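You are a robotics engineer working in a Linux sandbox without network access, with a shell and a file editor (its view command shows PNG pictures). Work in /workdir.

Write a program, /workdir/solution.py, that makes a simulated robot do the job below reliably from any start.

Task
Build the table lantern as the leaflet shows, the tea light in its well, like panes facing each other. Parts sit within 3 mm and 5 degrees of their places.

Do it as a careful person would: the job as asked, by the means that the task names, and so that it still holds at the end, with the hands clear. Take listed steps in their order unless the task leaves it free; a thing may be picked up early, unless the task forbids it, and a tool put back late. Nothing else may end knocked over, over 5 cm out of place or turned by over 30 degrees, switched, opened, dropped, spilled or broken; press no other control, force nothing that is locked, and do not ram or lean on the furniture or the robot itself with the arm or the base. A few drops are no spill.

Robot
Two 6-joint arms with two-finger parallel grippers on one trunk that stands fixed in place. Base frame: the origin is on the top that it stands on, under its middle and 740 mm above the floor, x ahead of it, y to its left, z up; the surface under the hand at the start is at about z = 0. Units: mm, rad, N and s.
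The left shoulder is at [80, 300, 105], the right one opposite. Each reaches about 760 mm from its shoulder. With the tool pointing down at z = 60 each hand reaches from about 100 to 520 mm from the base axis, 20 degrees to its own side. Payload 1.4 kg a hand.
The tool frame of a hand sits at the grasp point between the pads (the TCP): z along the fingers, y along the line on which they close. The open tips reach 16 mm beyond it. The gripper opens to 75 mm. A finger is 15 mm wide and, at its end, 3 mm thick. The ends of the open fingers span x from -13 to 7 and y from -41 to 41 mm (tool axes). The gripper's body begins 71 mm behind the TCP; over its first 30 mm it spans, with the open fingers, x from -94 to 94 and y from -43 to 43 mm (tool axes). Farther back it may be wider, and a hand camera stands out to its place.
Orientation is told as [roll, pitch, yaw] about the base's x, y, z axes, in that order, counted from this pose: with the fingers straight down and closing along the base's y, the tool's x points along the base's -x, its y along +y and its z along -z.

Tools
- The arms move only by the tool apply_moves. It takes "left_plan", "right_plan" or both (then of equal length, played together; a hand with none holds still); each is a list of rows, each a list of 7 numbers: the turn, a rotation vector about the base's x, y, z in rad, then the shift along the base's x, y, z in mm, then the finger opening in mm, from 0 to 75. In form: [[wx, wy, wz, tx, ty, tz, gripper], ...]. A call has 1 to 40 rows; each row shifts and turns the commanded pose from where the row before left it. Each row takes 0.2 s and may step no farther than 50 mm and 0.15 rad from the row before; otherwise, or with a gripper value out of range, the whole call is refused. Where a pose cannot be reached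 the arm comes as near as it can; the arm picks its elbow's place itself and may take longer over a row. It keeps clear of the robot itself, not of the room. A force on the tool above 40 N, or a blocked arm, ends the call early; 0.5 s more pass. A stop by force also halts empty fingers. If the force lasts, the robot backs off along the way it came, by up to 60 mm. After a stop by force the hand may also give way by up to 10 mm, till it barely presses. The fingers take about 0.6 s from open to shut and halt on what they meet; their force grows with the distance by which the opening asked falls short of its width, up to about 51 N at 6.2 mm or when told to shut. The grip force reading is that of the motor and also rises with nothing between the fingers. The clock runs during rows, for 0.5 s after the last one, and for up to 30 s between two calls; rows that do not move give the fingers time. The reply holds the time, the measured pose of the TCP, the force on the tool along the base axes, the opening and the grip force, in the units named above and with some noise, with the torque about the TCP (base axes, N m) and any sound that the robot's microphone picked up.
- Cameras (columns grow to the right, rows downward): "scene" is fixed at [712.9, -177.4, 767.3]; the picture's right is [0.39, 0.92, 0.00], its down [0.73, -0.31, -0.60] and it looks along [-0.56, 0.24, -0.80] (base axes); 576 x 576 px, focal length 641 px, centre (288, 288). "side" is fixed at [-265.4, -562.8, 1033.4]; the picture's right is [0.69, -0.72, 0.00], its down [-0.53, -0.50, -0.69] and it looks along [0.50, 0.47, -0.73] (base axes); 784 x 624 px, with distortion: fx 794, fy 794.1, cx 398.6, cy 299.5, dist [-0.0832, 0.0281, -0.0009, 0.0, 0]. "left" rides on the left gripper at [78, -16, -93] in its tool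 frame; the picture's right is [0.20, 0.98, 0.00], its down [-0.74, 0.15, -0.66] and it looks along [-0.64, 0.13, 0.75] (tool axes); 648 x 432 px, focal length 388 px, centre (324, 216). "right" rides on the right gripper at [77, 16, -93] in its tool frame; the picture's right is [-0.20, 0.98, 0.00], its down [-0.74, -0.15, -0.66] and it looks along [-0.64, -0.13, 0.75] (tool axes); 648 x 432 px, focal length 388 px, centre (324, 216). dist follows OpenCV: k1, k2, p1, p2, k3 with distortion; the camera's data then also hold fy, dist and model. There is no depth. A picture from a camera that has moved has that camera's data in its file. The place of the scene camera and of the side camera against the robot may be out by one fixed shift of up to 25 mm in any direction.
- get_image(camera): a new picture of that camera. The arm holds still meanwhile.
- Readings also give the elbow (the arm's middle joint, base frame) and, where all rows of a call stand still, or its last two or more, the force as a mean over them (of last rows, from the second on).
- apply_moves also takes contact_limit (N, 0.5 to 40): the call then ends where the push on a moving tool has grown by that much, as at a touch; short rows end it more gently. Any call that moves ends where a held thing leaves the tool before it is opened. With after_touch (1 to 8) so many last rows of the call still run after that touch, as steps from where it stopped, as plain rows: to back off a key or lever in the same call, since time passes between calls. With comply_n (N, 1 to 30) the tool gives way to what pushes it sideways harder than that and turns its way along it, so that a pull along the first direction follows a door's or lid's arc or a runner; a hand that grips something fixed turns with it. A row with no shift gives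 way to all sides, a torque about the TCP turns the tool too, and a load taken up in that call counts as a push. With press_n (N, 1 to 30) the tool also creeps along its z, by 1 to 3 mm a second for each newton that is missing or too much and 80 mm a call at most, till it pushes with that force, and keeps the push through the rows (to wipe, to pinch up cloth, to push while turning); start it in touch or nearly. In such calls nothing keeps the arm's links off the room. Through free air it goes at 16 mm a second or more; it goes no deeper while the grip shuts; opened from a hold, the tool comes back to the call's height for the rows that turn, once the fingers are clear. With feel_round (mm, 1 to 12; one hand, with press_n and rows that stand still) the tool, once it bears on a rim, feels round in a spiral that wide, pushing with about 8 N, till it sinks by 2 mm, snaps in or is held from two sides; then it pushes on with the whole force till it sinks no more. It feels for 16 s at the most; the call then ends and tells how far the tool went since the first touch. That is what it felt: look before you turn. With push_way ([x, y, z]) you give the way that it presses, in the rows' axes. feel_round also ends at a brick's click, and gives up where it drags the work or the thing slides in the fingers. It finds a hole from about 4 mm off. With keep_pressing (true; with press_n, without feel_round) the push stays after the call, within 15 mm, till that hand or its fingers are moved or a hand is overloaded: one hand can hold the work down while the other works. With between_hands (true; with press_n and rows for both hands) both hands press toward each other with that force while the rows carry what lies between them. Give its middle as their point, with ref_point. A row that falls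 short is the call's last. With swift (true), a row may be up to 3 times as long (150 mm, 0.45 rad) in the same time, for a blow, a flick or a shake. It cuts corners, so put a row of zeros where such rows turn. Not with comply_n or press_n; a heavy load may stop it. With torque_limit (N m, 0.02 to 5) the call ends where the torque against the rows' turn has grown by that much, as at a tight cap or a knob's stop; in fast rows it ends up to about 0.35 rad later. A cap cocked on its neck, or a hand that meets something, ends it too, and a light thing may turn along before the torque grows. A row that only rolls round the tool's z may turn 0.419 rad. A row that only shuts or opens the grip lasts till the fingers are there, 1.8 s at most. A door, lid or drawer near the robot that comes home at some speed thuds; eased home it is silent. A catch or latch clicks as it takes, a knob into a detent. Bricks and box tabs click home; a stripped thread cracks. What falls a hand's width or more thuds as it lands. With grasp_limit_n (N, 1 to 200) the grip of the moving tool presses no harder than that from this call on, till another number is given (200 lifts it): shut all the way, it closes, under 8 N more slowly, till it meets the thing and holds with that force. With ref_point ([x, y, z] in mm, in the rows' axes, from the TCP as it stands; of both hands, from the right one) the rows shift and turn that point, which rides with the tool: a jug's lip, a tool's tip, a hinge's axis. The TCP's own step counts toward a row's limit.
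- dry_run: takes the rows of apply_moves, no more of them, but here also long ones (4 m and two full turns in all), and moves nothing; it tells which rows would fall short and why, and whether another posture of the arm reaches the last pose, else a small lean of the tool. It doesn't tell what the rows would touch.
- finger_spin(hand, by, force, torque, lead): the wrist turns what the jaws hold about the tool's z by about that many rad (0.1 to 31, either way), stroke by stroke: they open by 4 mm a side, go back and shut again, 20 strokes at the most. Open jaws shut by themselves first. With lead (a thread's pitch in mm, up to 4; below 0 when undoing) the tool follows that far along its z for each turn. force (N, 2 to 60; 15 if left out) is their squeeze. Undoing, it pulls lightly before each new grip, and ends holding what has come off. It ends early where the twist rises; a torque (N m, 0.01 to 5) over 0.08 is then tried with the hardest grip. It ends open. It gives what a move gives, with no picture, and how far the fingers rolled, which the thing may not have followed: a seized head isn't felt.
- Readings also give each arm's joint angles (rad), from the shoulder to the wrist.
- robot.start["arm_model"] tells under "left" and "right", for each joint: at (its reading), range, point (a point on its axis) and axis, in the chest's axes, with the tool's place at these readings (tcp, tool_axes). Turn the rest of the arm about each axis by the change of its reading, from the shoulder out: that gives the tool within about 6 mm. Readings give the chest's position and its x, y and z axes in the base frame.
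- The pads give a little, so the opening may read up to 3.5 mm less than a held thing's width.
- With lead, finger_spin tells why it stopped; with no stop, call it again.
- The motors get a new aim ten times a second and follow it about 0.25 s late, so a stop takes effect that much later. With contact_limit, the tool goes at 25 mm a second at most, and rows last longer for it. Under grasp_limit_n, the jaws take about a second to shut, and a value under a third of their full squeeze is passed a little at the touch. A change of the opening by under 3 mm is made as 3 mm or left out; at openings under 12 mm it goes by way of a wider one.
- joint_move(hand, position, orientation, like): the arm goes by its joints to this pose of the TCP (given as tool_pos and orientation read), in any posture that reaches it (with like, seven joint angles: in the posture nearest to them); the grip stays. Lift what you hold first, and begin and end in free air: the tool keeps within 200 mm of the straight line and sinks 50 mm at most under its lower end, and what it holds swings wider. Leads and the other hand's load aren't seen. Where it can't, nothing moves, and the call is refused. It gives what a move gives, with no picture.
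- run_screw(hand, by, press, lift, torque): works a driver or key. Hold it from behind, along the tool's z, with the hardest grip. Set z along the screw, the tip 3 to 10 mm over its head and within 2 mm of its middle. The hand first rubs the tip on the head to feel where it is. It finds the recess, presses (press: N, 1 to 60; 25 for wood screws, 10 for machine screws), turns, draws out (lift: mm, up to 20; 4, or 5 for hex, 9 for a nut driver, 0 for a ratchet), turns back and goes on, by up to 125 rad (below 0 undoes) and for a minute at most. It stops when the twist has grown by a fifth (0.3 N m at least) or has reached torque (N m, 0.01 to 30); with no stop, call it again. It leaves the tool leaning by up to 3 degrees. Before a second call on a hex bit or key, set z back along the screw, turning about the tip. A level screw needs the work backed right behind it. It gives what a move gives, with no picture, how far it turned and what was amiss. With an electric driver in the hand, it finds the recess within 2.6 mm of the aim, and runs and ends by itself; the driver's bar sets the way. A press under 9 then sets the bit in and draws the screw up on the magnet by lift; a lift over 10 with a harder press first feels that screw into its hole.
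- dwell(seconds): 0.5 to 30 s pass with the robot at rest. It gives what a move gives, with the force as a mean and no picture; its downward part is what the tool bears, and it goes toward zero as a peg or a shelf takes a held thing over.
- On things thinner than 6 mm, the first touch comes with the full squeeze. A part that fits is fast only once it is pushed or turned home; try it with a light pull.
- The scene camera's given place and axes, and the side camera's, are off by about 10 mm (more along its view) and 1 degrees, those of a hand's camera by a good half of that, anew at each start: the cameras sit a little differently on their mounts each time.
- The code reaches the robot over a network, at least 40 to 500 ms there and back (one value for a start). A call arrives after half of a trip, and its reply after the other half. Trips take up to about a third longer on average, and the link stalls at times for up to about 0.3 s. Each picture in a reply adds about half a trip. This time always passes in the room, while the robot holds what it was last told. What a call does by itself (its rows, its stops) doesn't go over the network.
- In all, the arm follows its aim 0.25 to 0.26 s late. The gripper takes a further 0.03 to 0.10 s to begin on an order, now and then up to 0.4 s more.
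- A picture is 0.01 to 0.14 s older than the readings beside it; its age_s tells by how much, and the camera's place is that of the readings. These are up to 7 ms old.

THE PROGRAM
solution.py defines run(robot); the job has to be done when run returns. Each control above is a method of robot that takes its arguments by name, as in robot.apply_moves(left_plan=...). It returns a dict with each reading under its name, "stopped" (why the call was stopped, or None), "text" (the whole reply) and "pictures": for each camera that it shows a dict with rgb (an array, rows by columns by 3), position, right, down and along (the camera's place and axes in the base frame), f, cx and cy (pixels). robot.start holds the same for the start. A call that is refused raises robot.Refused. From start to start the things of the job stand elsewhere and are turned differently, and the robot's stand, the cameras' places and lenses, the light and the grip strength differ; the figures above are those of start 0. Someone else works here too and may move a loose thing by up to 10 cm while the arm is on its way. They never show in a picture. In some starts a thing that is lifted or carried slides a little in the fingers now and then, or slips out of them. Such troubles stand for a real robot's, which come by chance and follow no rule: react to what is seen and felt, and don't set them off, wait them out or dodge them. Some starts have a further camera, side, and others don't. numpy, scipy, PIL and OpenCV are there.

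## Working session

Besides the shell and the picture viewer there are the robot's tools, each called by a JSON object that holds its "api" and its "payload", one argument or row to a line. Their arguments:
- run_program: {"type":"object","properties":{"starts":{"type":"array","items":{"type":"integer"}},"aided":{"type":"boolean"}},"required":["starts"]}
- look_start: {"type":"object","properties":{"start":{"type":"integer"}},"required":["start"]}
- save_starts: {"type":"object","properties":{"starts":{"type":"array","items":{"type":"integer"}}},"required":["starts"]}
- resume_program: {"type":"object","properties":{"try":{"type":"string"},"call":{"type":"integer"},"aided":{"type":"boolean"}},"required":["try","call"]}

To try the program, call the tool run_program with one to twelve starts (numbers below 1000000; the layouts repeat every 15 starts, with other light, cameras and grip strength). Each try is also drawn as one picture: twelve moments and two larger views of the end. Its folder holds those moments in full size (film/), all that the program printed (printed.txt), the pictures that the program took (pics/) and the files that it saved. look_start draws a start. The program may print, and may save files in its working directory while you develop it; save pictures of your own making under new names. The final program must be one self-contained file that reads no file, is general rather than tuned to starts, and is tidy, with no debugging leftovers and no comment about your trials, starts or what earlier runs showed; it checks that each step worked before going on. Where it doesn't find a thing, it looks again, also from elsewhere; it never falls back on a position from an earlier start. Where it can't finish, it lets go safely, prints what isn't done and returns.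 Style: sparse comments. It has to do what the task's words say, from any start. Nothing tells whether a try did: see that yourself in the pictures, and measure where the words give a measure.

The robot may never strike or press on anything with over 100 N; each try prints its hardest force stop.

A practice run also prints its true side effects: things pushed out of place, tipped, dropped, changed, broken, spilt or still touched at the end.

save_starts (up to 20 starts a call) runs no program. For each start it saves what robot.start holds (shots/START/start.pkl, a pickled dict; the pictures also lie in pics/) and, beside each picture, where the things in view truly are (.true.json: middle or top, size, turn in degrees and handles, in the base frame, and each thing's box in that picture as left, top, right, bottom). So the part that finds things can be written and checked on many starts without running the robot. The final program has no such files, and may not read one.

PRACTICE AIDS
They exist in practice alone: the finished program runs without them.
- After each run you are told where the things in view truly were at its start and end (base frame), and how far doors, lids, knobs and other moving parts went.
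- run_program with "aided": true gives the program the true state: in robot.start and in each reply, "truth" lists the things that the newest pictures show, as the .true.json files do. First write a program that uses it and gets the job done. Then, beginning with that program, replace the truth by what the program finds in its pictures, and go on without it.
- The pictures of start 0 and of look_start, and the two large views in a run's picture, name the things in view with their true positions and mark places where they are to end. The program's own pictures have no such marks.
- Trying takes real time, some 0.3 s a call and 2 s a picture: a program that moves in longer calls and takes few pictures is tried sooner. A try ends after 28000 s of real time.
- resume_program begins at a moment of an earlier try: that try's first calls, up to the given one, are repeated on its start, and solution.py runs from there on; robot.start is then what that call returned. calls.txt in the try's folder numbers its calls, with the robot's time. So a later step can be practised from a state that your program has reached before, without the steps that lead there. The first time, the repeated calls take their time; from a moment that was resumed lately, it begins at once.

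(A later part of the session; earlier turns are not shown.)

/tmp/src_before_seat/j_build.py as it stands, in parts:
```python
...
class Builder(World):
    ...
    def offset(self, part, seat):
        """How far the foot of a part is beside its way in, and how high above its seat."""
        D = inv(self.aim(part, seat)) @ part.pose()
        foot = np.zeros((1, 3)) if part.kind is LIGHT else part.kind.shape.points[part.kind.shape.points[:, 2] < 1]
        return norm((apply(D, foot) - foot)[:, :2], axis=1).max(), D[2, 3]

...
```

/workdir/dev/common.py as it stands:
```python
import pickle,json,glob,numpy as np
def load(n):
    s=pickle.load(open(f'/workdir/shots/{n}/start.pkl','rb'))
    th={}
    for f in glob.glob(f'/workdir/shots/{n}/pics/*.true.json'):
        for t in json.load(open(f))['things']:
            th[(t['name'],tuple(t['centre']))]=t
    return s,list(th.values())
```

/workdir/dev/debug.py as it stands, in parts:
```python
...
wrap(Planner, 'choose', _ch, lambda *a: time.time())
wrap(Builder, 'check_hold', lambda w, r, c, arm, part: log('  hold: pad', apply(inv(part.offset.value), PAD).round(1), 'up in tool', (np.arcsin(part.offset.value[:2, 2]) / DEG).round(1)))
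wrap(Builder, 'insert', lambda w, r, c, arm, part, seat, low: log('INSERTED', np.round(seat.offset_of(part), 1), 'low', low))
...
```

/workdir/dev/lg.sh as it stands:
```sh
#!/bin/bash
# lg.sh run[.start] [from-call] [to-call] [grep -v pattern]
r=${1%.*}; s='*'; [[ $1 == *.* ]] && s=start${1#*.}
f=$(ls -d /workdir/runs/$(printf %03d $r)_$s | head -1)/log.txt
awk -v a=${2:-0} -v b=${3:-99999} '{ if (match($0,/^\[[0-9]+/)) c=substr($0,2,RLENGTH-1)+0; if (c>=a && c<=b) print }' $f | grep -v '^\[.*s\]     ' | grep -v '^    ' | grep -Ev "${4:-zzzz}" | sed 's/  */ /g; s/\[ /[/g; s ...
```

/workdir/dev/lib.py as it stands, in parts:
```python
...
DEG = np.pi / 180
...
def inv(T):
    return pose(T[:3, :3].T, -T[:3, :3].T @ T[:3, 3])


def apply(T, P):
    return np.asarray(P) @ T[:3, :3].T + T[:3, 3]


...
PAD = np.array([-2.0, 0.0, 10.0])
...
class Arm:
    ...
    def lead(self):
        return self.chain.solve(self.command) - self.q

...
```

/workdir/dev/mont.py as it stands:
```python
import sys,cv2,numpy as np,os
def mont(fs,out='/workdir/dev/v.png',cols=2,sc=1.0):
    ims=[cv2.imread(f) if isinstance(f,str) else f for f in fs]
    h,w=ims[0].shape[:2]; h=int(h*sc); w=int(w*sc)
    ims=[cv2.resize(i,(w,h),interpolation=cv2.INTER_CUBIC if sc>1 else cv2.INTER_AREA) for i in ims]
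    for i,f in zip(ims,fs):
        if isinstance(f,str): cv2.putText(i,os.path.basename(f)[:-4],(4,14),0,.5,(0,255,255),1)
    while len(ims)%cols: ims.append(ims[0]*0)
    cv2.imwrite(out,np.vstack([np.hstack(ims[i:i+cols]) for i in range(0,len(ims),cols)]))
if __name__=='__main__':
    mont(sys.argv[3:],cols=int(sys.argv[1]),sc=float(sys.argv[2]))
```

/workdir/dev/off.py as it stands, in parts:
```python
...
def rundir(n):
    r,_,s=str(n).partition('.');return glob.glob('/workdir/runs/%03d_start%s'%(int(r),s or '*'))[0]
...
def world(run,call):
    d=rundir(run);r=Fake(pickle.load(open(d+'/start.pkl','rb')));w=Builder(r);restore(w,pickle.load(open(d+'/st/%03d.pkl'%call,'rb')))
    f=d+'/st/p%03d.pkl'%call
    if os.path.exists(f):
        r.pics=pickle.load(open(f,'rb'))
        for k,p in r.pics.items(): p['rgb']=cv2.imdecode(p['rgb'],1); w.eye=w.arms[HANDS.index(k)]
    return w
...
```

```bash
cd /workdir/dev && for s in 3 1; do ./lg.sh 20.$s 0 9999 'look|glide|travel|\] fingers|hold:'; echo; done
```

```text
[25 57s] CHOOSE tea light left pad [0 0 13] lean 10 seat [0 0 16] rt 0.2
[63 110s] INSERTED [0.9 -0.1] low 0
[68 116s] DELIVERED tea light [0 0.1 -0 0.1 0.8 0.1] 
[68 116s] CHOOSE post left pad [0 0 88] lean 25 seat [52 -52 9] rt 0.1
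[93 165s] REPLY {'right hand out of reach, approached as far as the arm can': 'row 6 (row 6: the arm would meet the other arm; short by 13.0 mm and 0.035 rad)'}
[112 184s] INSERTED [0.5 -0.3] low 0
[117 190s] DELIVERED post [-0.1 0 -0.1 0 -0.1 -0.1] 
[117 190s] CHOOSE post left pad [0 0 88] lean 25 seat [-52 -52 9] rt 0.1
[155 239s] INSERTED [1 0.3] low 0
[160 245s] DELIVERED post [-0.1 -0.1 0.8 0 -0.1 0.1] 
[160 245s] CHOOSE post left pad [0 0 88] lean 25 seat [52 52 9] rt 0.1
[201 294s] INSERTED [0.5 -0.2] low 0
[206 299s] DELIVERED post [0 -0.1 -0.6 0 -0.1 0.1] 
[206 299s] CHOOSE post left pad [0 0 88] lean 25 seat [-52 52 9] rt 0.2
[246 348s] INSERTED [0.4 -0.5] low 0
[251 353s] DELIVERED post [-0 -0.2 -0.5 0.6 -0.4 0.1] 
[251 353s] CHOOSE star pane right pad [27 0 95] lean 54 seat [0 52 20] rt 1.6
[268 378s] FAILED in deliver the star pane can't be seated as it is held
[296 402s] INSERTED [0.2 0 ] low 0
[301 408s] DELIVERED star pane [0.1 -0.1 0.1 -0.2 -0.2 -0.1] BACK
[301 408s] RECOVER star pane [('star pane', [391.0, -113.0, 64.0], -1.0, 0), ('heart pan', [390.0, -158.0, 64.0], -1.0, 0), ('star pane', [388.0, -203.0, 64.0], -1.0, 0), ('heart pan', [388.0, -248.0, 64.0], -1.0, 0), ('pane hold'
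[301 408s] CHOOSE star pane right pad [27 0 95] lean 54 seat [0 52 20] rt 1.6
[355 477s] INSERTED [1 -0.1] low 0
[360 483s] DELIVERED star pane [-0.8 0 0.1 0.3 0.3 0.8] 
[360 483s] CHOOSE star pane right pad [16 0 95] lean 42 seat [0 -52 20] rt 0.9
[412 543s] INSERTED [1 -0.3] low 0
[417 548s] DELIVERED star pane [-0.5 0 0.4 0.2 0.1 -0 ] 
[417 548s] CHOOSE heart pane right pad [27 0 95] lean 54 seat [52 0 20] rt 0.6
[468 612s] INSERTED [1 -0.4] low 0
[473 617s] DELIVERED heart pane [-0.3 -0.4 -0.5 1.1 -0.5 0.5] 
[473 617s] CHOOSE heart pane right pad [16 0 81] lean 36 seat [-52 0 20] rt 1.8
[522 681s] INSERTED [1.8 0.2] low 0
[527 686s] DELIVERED heart pane [-0.5 0.5 -0.2 0.2 -1 0.5] 
[527 686s] CHOOSE top frame left pad [-53 0 10] lean 19 seat [0 0 130] rt 0.1
[566 734s] INSERTED [0.4 0.4] low 0
[571 739s] DELIVERED top frame [-0 -0 0.2 -0.3 0 -0.1] 
[571 739s] CHOOSE roof left pad [0 0 46] lean 26 seat [0 0 138] rt 0.2
[612 786s] INSERTED [0.6 -0.8] low 0
[617 791s] DELIVERED roof [0.2 -0 -0.1 0.6 0.4 -0.9] 

[28 61s] CHOOSE tea light right pad [0 -0 13] lean 10 seat [0 0 16] rt 0.2
[66 108s] INSERTED [0.1 -0.2] low 0
[71 114s] DELIVERED tea light [0.2 -0 -0 -0.1 -0.3 0 ] 
[71 114s] CHOOSE post left pad [0 0 88] lean 25 seat [-52 -52 9] rt 0.1
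[109 170s] INSERTED [0.1 0 ] low 0
[114 176s] DELIVERED post [-0.1 -0.1 -0 -0.4 0.1 0.3] 
[114 176s] CHOOSE post left pad [0 0 88] lean 25 seat [52 -52 9] rt 0.1
[152 225s] INSERTED [0.2 -0.1] low 0
[157 231s] DELIVERED post [-0.1 -0.1 -0 0.3 -0.2 0 ] 
[157 231s] CHOOSE post left pad [0 0 88] lean 25 seat [-52 52 9] rt 0.1
[190 279s] INSERTED [0.2 0.1] low 0
[195 285s] DELIVERED post [-0.1 0.1 -0.4 -0.3 0 0.1] 
[195 285s] CHOOSE post left pad [0 0 88] lean 25 seat [52 52 9] rt 0.1
[226 323s] INSERTED [0.4 0.1] low 0
[231 329s] DELIVERED post [-0.1 0.2 -0.2 -0.1 -0.4 0 ] 
[231 329s] CHOOSE star pane right pad [5 0 95] lean 36 seat [0 -52 20] rt 0.3
[248 361s] FAILED in deliver something isn't where it was
[249 363s] RECOVER star pane held [('star pane', [408.0, -182.0, 64.0], 0.0, 0), ('heart pan', [408.0, -227.0, 64.0], 0.0, 0), ('star pane', [405.0, -101.0, 205.0], 42.0, 3), ('heart pan', [408.0, -313.0, 64.0], 0.0, 5), ('pane ho
[276 394s] INSERTED [0.8 -0.1] low 0
[281 400s] DELIVERED star pane [4.9 -0.1 0.1 0.8 0.7 0.1] BACK
[281 400s] FAILED in fill the star pane hangs by its edge
[281 400s] RECOVER star pane [('star pane', [408.0, -182.0, 64.0], 0.0, 0), ('heart pan', [408.0, -227.0, 64.0], 0.0, 0), ('star pane', [408.0, -276.0, 64.0], 0.0, 5), ('heart pan', [408.0, -313.0, 64.0], 0.0, 5), ('pane hold', [4
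[281 400s] CHOOSE star pane right pad [5 0 95] lean 36 seat [0 -52 20] rt 0.2
[330 465s] INSERTED [0.5 -0 ] low 0
[335 470s] DELIVERED star pane [-0.2 -0 0.2 0.7 -0.2 -0.1] 
[335 470s] CHOOSE star pane right pad [16 0 89] lean 36 seat [0 52 20] rt 1.7
[386 538s] INSERTED [0.7 0.1] low 0
[391 544s] DELIVERED star pane [-0.2 0 -0.1 0.2 0.1 -0 ] 
[391 544s] CHOOSE heart pane right pad [-32 0 81] lean 60 seat [52 0 20] rt 2.3
[406 568s] HANDOVER [0.8 -0.37 1.81 0.67 0.05 -0.99] [-5 0 95]
[458 640s] INSERTED [0.6 0.2] low 0
[463 645s] DELIVERED heart pane [-0.6 -0.2 0.2 -0.3 -1.2 0.1] 
[463 645s] CHOOSE heart pane right pad [-32 0 81] lean 60 seat [-52 0 20] rt 2.2
[478 671s] HANDOVER [0.7 -0.41 1.69 0.78 -0.07 -1.12] [-5 0 89]
[528 750s] INSERTED [0.8 0.4] low 0
[533 756s] DELIVERED heart pane [-0.5 0.1 0.2 -0.6 -0.2 0.2] 
[533 756s] CHOOSE top frame left pad [-0 -53 10] lean 19 seat [0 0 130] rt 0.1
[558 802s] RECOVER top frame held [('top frame', [298.0, 25.0, 154.0], -35.0, 8)]
[558 802s] HANDOVER [-0.63 -0.02 1.2 0.97 0.02 -0.3 ] [53 18 12]
[624 891s] INSERTED [1.1 0.6] low 0
[629 897s] DELIVERED top frame [-0 0.1 -0.1 -0.5 0.9 -0 ] 
[629 897s] CHOOSE roof left pad [-0 0 46] lean 26 seat [0 0 138] rt 0.1
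[646 937s] FAILED in check_hold the roof has shifted in the fingers
[647 939s] RECOVER roof held lost [('lantern r', [101.0, -128.0, 35.0], -103.0, 9)]
[651 949s] FAILED in fill can't find the roof
[652 951s] RECOVER roof held lost [('lantern r', [96.0, -134.0, 36.0], -105.0, 14)]
[656 956s] FAILED in fill can't find the roof
[657 958s] REPLY {'stopped': 'stopped in row 2 (left hand): the force on the tool passed its limit at 53 N (the readings are from after the stop); the commanded pose is now the measured one', 'stops so far': '1, the hardest at 53 
[657 958s] RECOVER roof held lost [('lantern r', [94.0, -132.0, 48.0], -104.0, 21)]
[658 960s] REPLY {'stops so far': '1, the hardest at 53 N'}
[660 963s] REPLY {'stops so far': '1, the hardest at 53 N'}
[661 963s] FAILED in fill can't find the roof
[662 964s] REPLY {'stops so far': '1, the hardest at 53 N'}
[662 964s] RECOVER roof held lost [('lantern r', [95.0, -130.0, 51.0], -104.0, 22)]
[663 968s] REPLY {'stops so far': '1, the hardest at 53 N'}
[665 970s] REPLY {'stops so far': '1, the hardest at 53 N'}
[666 970s] FAILED in fill can't find the roof
[667 972s] REPLY {'stops so far': '1, the hardest at 53 N'}
[667 972s] RECOVER roof held lost [('lantern r', [95.0, -130.0, 51.0], -104.0, 22)]
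[668 974s] REPLY {'stops so far': '1, the hardest at 53 N'}
[670 976s] REPLY {'stops so far': '1, the hardest at 53 N'}
[671 976s] FAILED in fill can't find the roof
[672 978s] REPLY {'stops so far': '1, the hardest at 53 N'}
[672 978s] RECOVER roof held lost [('lantern r', [95.0, -130.0, 51.0], -104.0, 22)]
[673 980s] REPLY {'stops so far': '1, the hardest at 53 N'}
[675 984s] REPLY {'stops so far': '1, the hardest at 53 N'}
[676 984s] FAILED in fill can't find the roof
[677 985s] REPLY {'stops so far': '1, the hardest at 53 N'}
[677 985s] RECOVER roof held lost [('lantern r', [95.0, -130.0, 51.0], -104.0, 22)]
[677 985s] Traceback (most recent call last):
 File "solution.py", line 1805, in play
 File "solution.py", line 1676, in build
 File "solution.py", line 1725, in f
 File "solution.py", line 1626, in fill
 File "solution.py", line 1351, in find
<run_path>.Failed: can't find the roof

[678 991s] REPLY {'stops so far': '1, the hardest at 53 N'}
[679 997s] REPLY {'stopped': 'stopped in row 21 (left hand): the held thing left the tool; the commanded pose is now the measured one', 'stops so far': '1, the hardest at 53 N', 'stopped in row 21 (left hand)': 'the held thing lef
[680 1005s] REPLY {'stops so far': '1, the hardest at 53 N'}
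```

```bash
cd /workdir/dev; ./lg.sh 20.3 262 270; echo;  ./lg.sh 20.1 242 250; echo; ./lg.sh 20.1 543 560 ; echo; ./lg.sh 20.1 640 651;  grep hold: ../runs/020_start3/log.txt | awk '{$1="";$2="";print}' | sed 's/hold: pad//; s/up in tool//' | tr -d '[]' | awk '{d=($1-a)^2+($3-b)^2+($4-c)^2; if(d>4) print; a=$1;b=$3;c=$4}'
```

```text
[262 372s] glide right z 108.6 err [-0.2 -0.1 -0.6] [-0.1 0.1 -0.2] lead [-12 -23 7 -13 -18 7] F [1.5, 1.6, -0.4] gap 26.6
[264 375s] fingers right 0.0 -> 2.2 36.9 moved [-0.5 0 -0.9]
[265 377s] glide right z 132.7 err [-1.8 0.5 -8.4] [-0.6 1.4 0.3] lead [-5 -21 -9 -1 -5 4] F [0.5, 0.3, -2.9] gap 2.2
[266 377s] look right star p 0.89/28; heart 0.69/51; heart 0.64/23; star p 0.76/6 
[266 377s] hold: pad [25.4 0 95.4] up in tool [-49.4 -0.1]
[267 378s] glide right z 145.8 err [-1.4 1.2 0.7] [-0.2 0.2 0.3] lead [-8 -20 -5 -8 -7 2] F [0.4, -1.7, -4.0] gap 2.2
[268 378s] look right star p 0.89/28; heart 0.70/40; heart 0.57/19; star p 0.66/9 
[268 378s] hold: pad [25.5 0 95 ] up in tool [-49.4 -0.1]
[268 378s] FAILED in deliver the star pane can't be seated as it is held
[268 378s] travel right [397 -202 146] q [0.36 -0.2 1.89 0.65 0.26 0.23] rt 0.0 dt 0.0
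[269 378s] look left base 0.73/25; post h 0.92/39; tea li 0.85/12; post 0.61/25; post 0.81/56; post 0.78/79; post 0.76/66 
[270 378s] look right star p 0.90/29; heart 0.70/40; heart 0.57/19; star p 0.67/9 

[242 349s] fingers right 0.0 -> 2.3 35.3 moved [-0 0.5 0 ]
[243 351s] glide right z 142.2 err [-0.5 -0.1 -3 ] [-0.1 0.7 0 ] lead [0 -15 -1 -2 -0 2] F [4.0, -0.1, -0.1] gap 2.3
[244 351s] look right pane h 0.96/7; star p 0.89/30; heart 0.84/31; heart 0.89/25; star p 0.77/23 
[244 351s] hold: pad [5 -0.1 94.9] up in tool [-35.7 0.1]
[245 356s] travel left [349 418 242] q [0.37 0.08 1.04 1.62 -0.03 0.07] rt 8.1 dt 5.2
[246 361s] travel right [395 -106 265] q [0.68 0.34 0.69 1.57 -0.23 -0.32] rt 8.2 dt 4.3
[247 361s] look left 
[248 361s] look right star p 0.83/26 
[248 361s] FAILED in deliver something isn't where it was
[249 363s] RECOVER star pane held [('star pane', [408.0, -182.0, 64.0], 0.0, 0), ('heart pan', [408.0, -227.0, 64.0], 0.0, 0), ('star pane', [405.0, -101.0, 205.0], 42.0, 3), ('heart pan', [408.0, -313.0, 64.0], 0.0, 5), ('pane ho
[250 367s] travel right [423 -273 211] q [0.09 -0.06 1.6 1.03 0.05 0.06] rt 6.6 dt 4.3

[543 772s] fingers left 0.0 -> 25.5 44.9 moved [0.1 -0 -0 ]
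[544 774s] glide left z 41.3 err [0.8 1.1 -8.8] [0.7 0.2 -0.3] lead [-4 -27 -25 31 4 -7] F [-2.5, 0.4, -6.8] gap 25.5
[545 774s] look left roof 0.83/16; base 0.94/18; top fr 0.91/116; post 0.65/15; star p 0.85/13 
[545 774s] hold: pad [-0.5 -52.9 9.5] up in tool [-16.1 -1.1]
[546 776s] glide left z 47.5 err [0.2 0.9 -3.5] [-0.2 -0.4 0 ] lead [5 -18 -28 29 7 4] F [-1.8, 1.8, -7.3] gap 25.5
[547 776s] look left roof 0.57/16; base 0.94/20; top fr 0.90/116 chi217 [-0.6 4 0.6 -1.3 -0.1 -0.6]; post 0.66/20; star p 0.88/16 
[547 776s] hold: pad [-0.2 -52.9 9.8] up in tool [-12.3 -1.4]
[548 782s] travel left [293 78 186] q [-0.69 0.4 0.86 1.66 -0.01 -0.08] rt 5.9 dt 5.5
[549 782s] look right pane h 0.95/14; top fr 0.62/36; base 0.84/17; post 0.82/35; post 0.88/41; heart 0.73/22; heart 0.78/34; !post 0.41/11 
[550 782s] look left post h 0.96/11; top fr 0.75/115; post 0.67/30; post 0.57/8; star p 0.88/9; heart 0.84/27; star p 0.80/27 
[552 794s] travel left [320 69 167] q [-0.67 0.92 0 2.28 0.06 -0.03] rt 15.4 dt 12.1
[553 794s] look right pane h 0.96/14; top fr 0.68/63; base 0.81/17; post 0.82/30; post 0.89/41; heart 0.64/7; heart 0.77/34 
[554 794s] look left post h 0.98/22; top fr 0.72/115; tea li 0.96/12; star p 0.70/21; heart 0.84/29; star p 0.87/12; !post 0.27/14; !heart 0.00/8 
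[555 799s] travel right [251 -71 199] q [0.35 -0.35 2.02 0.72 -0.85 0.94] rt 11.9 dt 5.0
[556 799s] look right top fr 0.74/99; base 0.84/34; post 0.81/38; post 0.80/20; post 0.58/7; heart 0.62/37 
[557 799s] look left post h 0.98/22; top fr 0.73/115; tea li 0.96/12; star p 0.72/21; heart 0.85/30; star p 0.87/12; !heart 0.00/8 
[557 799s] FAILED in glide the left arm can't reach that far
[558 802s] RECOVER top frame held [('top frame', [298.0, 25.0, 154.0], -35.0, 8)]
[558 802s] HANDOVER [-0.63 -0.02 1.2 0.97 0.02 -0.3 ] [53 18 12]
[559 806s] travel right [351 -416 239] q [-0.35 0.12 1 1.67 0.01 0.01] rt 9.8 dt 4.9
[560 810s] travel left [365 41 265] q [-0.63 -0.02 1.2 0.97 0.02 -0.3 ] rt 6.4 dt 3.8

[640 925s] glide left z 43.5 err [-7.2 -1.9 -10.4] [-9.5 -2.6 -3.1] lead [31 132 -257 316 -13 -46] F [-1.6, 5.0, 1.0] gap 54.0
[641 928s] glide left z 44.2 err [-8.2 -2.6 -9.7] [-10 -2.2 -3.4] lead [30 134 -260 322 -15 -48] F [0.1, 3.0, 1.9] gap 54.0
[642 932s] glide left z 43.4 err [-6.6 -1.1 -10.5] [-9.3 -2.3 -2.9] lead [28 131 -255 310 -16 -43] F [-0.9, 4.4, 0.9] gap 54.0
[644 935s] fingers left 0.0 -> 25.1 42.0 moved [-2.3 -6.6 8.6]
[645 937s] glide left z 55.8 err [-10.5 14.9 -26.9] [-5.3 -1.6 -3 ] lead [27 41 -243 286 -13 -30] F [-0.4, -0.1, -3.8] gap 24.3
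[646 937s] look left !roof 0.05/61 LOST: roof
[646 937s] FAILED in check_hold the roof has shifted in the fingers
[647 939s] RECOVER roof held lost [('lantern r', [101.0, -128.0, 35.0], -103.0, 9)]
[648 946s] travel right [55 -174 146] q [1.37 -0.59 1.89 1.67 0.02 0.38] rt 5.7 dt 7.3
[649 946s] look right base 0.83/9; pane h 0.89/16; top fr 0.60/9; post 0.89/27; heart 0.90/6; !roof 0.05/56 LOST: roof
[650 949s] travel right [60 -178 133] q [1.15 -0.72 2.01 1.59 -0.13 0.3 ] rt 2.0 dt 2.9
[651 949s] look right base 0.76/12; pane h 0.90/19; top fr 0.64/14; post 0.86/31; heart 0.93/12; !roof 0.06/57 LOST: roof
[651 949s] FAILED in fill can't find the roof
   -1.6 0.9 11.6  -8.2 0.1
   -0.1 0. 86.9  -24.8 -0. 
   -1.1 -0. 86.4  -24.6 0.3
   25.4 0. 95.4  -49.4 -0.1
   27. -0. 91.5  -53.5 -0.1
   16.1 -0. 92.6  -41.6 -0.1
   28.3 0. 93.9  -54.3 -0.2
   17. -0. 81.1  -35.7 -0.1
   -53. 0.7 9.1  -18.4 -0. 
   -1.1 1.3 46.4  -25.5 0.3
```

View /workdir/runs/020_start3/film.png

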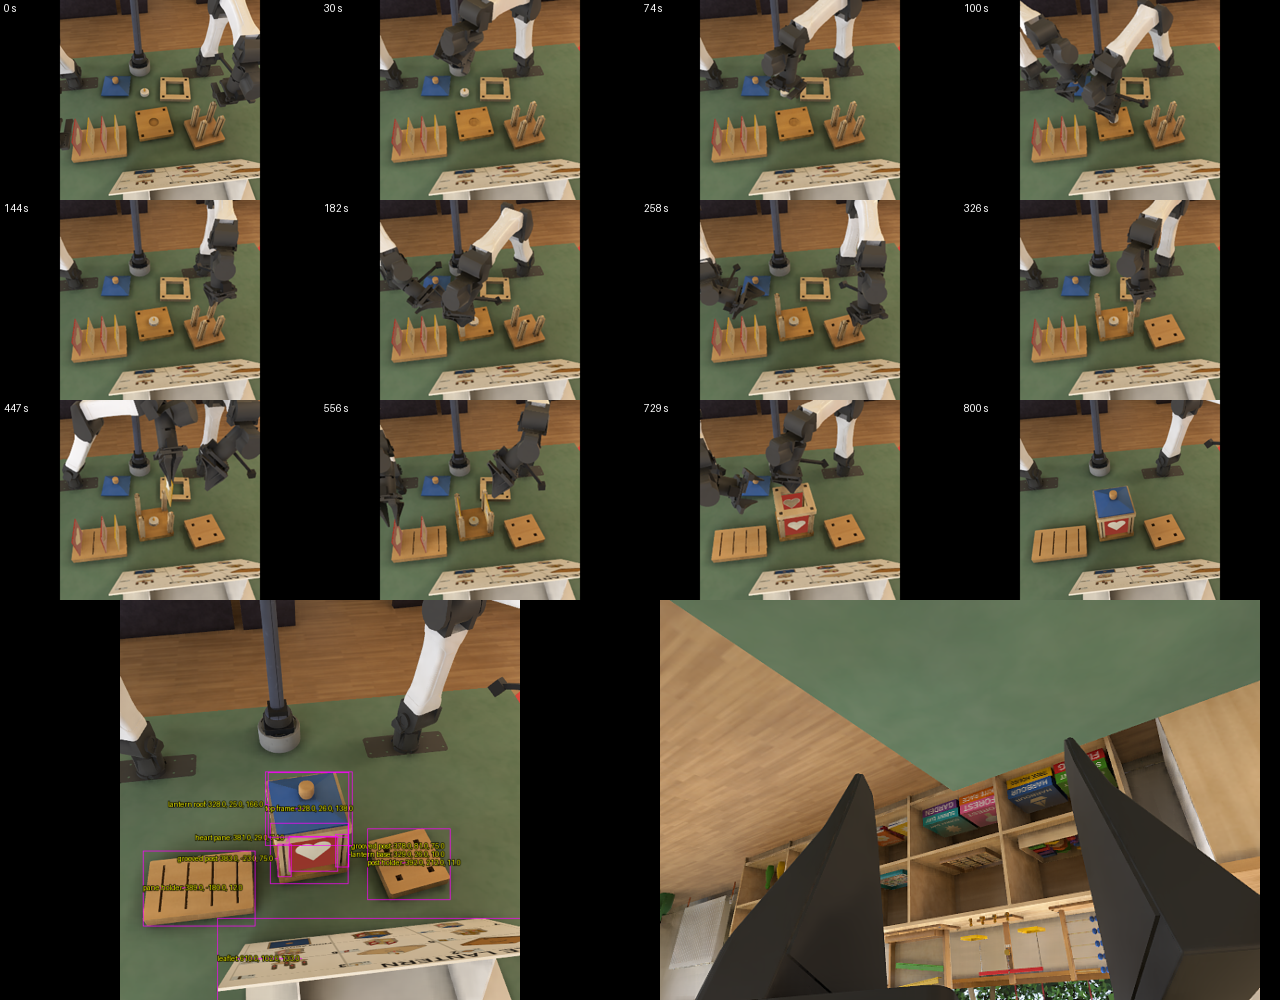

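```bash
cd /workdir/dev && grep -h "joints allow" -r ../runs/*/printed.txt ../runs/*/log.txt | head -3 | cut -c1-700; ./lg.sh 20.1 560 580 look; cat > t1.py <<'E'
exec(open('/workdir/dev/off.py').read())
import glob
for c in (545,547,549,550,553,554,556,557,561):
    w=world('20.1',c);p=w.frame
    pk=pickle.load(open(rundir('20.1')+'/st/p%03d.pkl'%c,'rb'))
    print(c,apply(inv(p.offset.value), PAD).round(1),(np.arcsin(p.offset.value[:2, 2]) / DEG).round(1),[(t['centre'],t['tilt']) for k in pk.values() for t in k['truth'] if 'frame' in t['name']], w.arms[0].q, w.arms[0].lead()*1000)
E
python3 t1.py; python3 mont.py 2 0.7 ../runs/020_start1/ov/{545,547,550,556,248,646}.jpg
```

```text
right joints allow a turn about the tool's z of: [2.094, -2.269]
dict_keys(['stopped', 'text', 'clock', 'left_tool_pos', 'left_orientation', 'left_force', 'left_wrist_torque', 'left_finger_gap', 'left_grasp_force', 'left_joint angles', 'left_elbow', 'right_tool_pos', 'right_orientation', 'right_force', 'right_wrist_torque', 'right_finger_gap', 'right_grasp_force', 'right_joint angles', 'right_elbow', "right joints allow a turn about the tool's z of", 'chest position', 'chest axes', 'truth', 'pictures'])
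[1 2s] REPLY {"left joints allow a turn about the tool's z of": [2.094, -2.094]}
[560 810s] travel left [365 41 265] q [-0.63 -0.02 1.2 0.97 0.02 -0.3 ] rt 6.4 dt 3.8
[561 810s] hold: pad [-0.9 -53.1 10.8] up in tool [-8.2 -0.3]
[562 812s] fingers right 50 -> 50.9 0.1 moved [-0.4 -0.7 0.1]
[563 818s] travel right [278 -63 341] q [1.17 -0.28 1.59 1 0.52 -0.74] rt 7.0 dt 5.7
[565 821s] travel right [267 -45 268] q [1.18 -0.28 1.59 1.01 0.52 -0.74] rt 2.0 dt 2.9
[567 823s] glide right z 252.8 err [0.3 1.1 0.9] [-0.4 -0.3 0.1] lead [-2 0 9 -5 -10 3] F [-1.5, -0.8, 1.0] gap 50.9
[569 826s] glide right z 240.9 err [-0.1 1.3 -2.3] [-0.3 0.2 0.1] lead [-4 0 9 -7 -13 -4] F [-1.7, 1.6, 2.5] gap 50.9
[570 827s] glide right z 241.0 err [0.6 0.7 -2.2] [-0.2 0.1 -0 ] lead [-4 -11 -0 1 -3 -2] F [-0.1, 1.9, -1.3] gap 50.9
[571 828s] glide right z 244.5 err [0.4 -0.5 1.3] [0.4 -0.2 -0 ] lead [-0 -5 -7 9 1 0] F [0.8, 2.1, 1.5] gap 50.9
[572 829s] glide right z 243.6 err [0.8 -1.1 0.4] [0 -0 -0.2] lead [1 6 -6 8 2 3] F [-2.0, -4.1, -3.1] gap 50.9
[573 830s] glide right z 242.2 err [1.1 0.3 -1 ] [-0.1 0 -0.1] lead [4 2 -1 -1 1 2] F [-1.9, -1.3, -0.5] gap 50.9
[575 832s] fingers right 0.0 -> 25.5 45.3 moved [0.1 0.2 -0.3]
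[576 834s] fingers left 50 -> 50.5 0.1 moved [2.1 -0.8 6.9]
[577 836s] glide left z 279.6 err [-15.4 7 -15 ] [-0.3 -8.3 -0.1] lead [63 154 -262 219 94 -68] F [1.0, 0.5, -3.1] gap 50.5
[578 836s] hold: pad [53 17.1 10.9] up in tool [-53.8 -0 ]
[579 842s] travel left [335 426 223] q [0.37 0.07 1.04 1.62 -0.03 0.06] rt 6.4 dt 5.8
[580 844s] travel right [287 -13 206] q [0.95 -0.22 1.82 0.64 -0.1 -0.07] rt 1.8 dt 1.7
545 [ -0.7 -53.    9.5] [-18.7  -0. ] [([105.0, 123.0, 30.0], 2)] [-1.04 -0.32  2.17  1.03  0.2   0.69] [ -3.92 -26.98 -24.67  31.02   3.68  -6.77]
547 [ -0.5 -52.9   9.5] [-16.1  -1.1] [([105.0, 123.0, 35.0], 7)] [-1.04 -0.34  2.15  1.06  0.19  0.69] [  4.61 -17.87 -28.13  28.74   7.09   3.53]
549 [ -0.2 -52.9   9.8] [-12.3  -1.4] [([263.0, 42.0, 172.0], 19)] [-0.74  0.19  1.12  1.59  0.04  0.22] [  6.58   2.36 -10.61   1.35   3.74  -6.71]
550 [ -1.3 -52.9  12.2] [ 4.3 -2.9] [([263.0, 42.0, 172.0], 19)] [-0.74  0.19  1.12  1.59  0.04  0.22] [  6.58   2.36 -10.61   1.35   3.74  -6.71]
553 [ -0.2 -53.   11.2] [ 4.2 -2.8] [([298.0, 25.0, 154.0], 8)] [-0.69  0.47  0.83  1.78  0.04  0.02] [  24.79  456.1  -826.05  505.88   22.99  -54.98]
554 [ -0.2 -53.   11.2] [ 4.2 -2.8] [([298.0, 25.0, 154.0], 8)] [-0.69  0.47  0.83  1.78  0.04  0.02] [  24.79  456.1  -826.05  505.88   22.99  -54.98]
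556 [ -0.2 -53.   11. ] [ 4.1 -2.7] [([298.0, 25.0, 154.0], 8)] [-0.69  0.46  0.83  1.77  0.04  0.02] [  25.34  458.38 -829.18  508.39   25.13  -55.99]
557 [ -0.2 -53.   11.1] [ 4.  -2.7] [([298.0, 25.0, 154.0], 8)] [-0.69  0.46  0.83  1.77  0.04  0.02] [  25.34  458.38 -829.18  508.39   25.13  -55.99]
561 [ -0.1 -53.   11. ] [ 4.  -2.7] [([356.0, -10.0, 272.0], 52)] [-0.68 -0.18  1.52  0.74 -0.07 -0.24] [  53.26  160.66 -317.43  226.49   86.44  -64.81]
```

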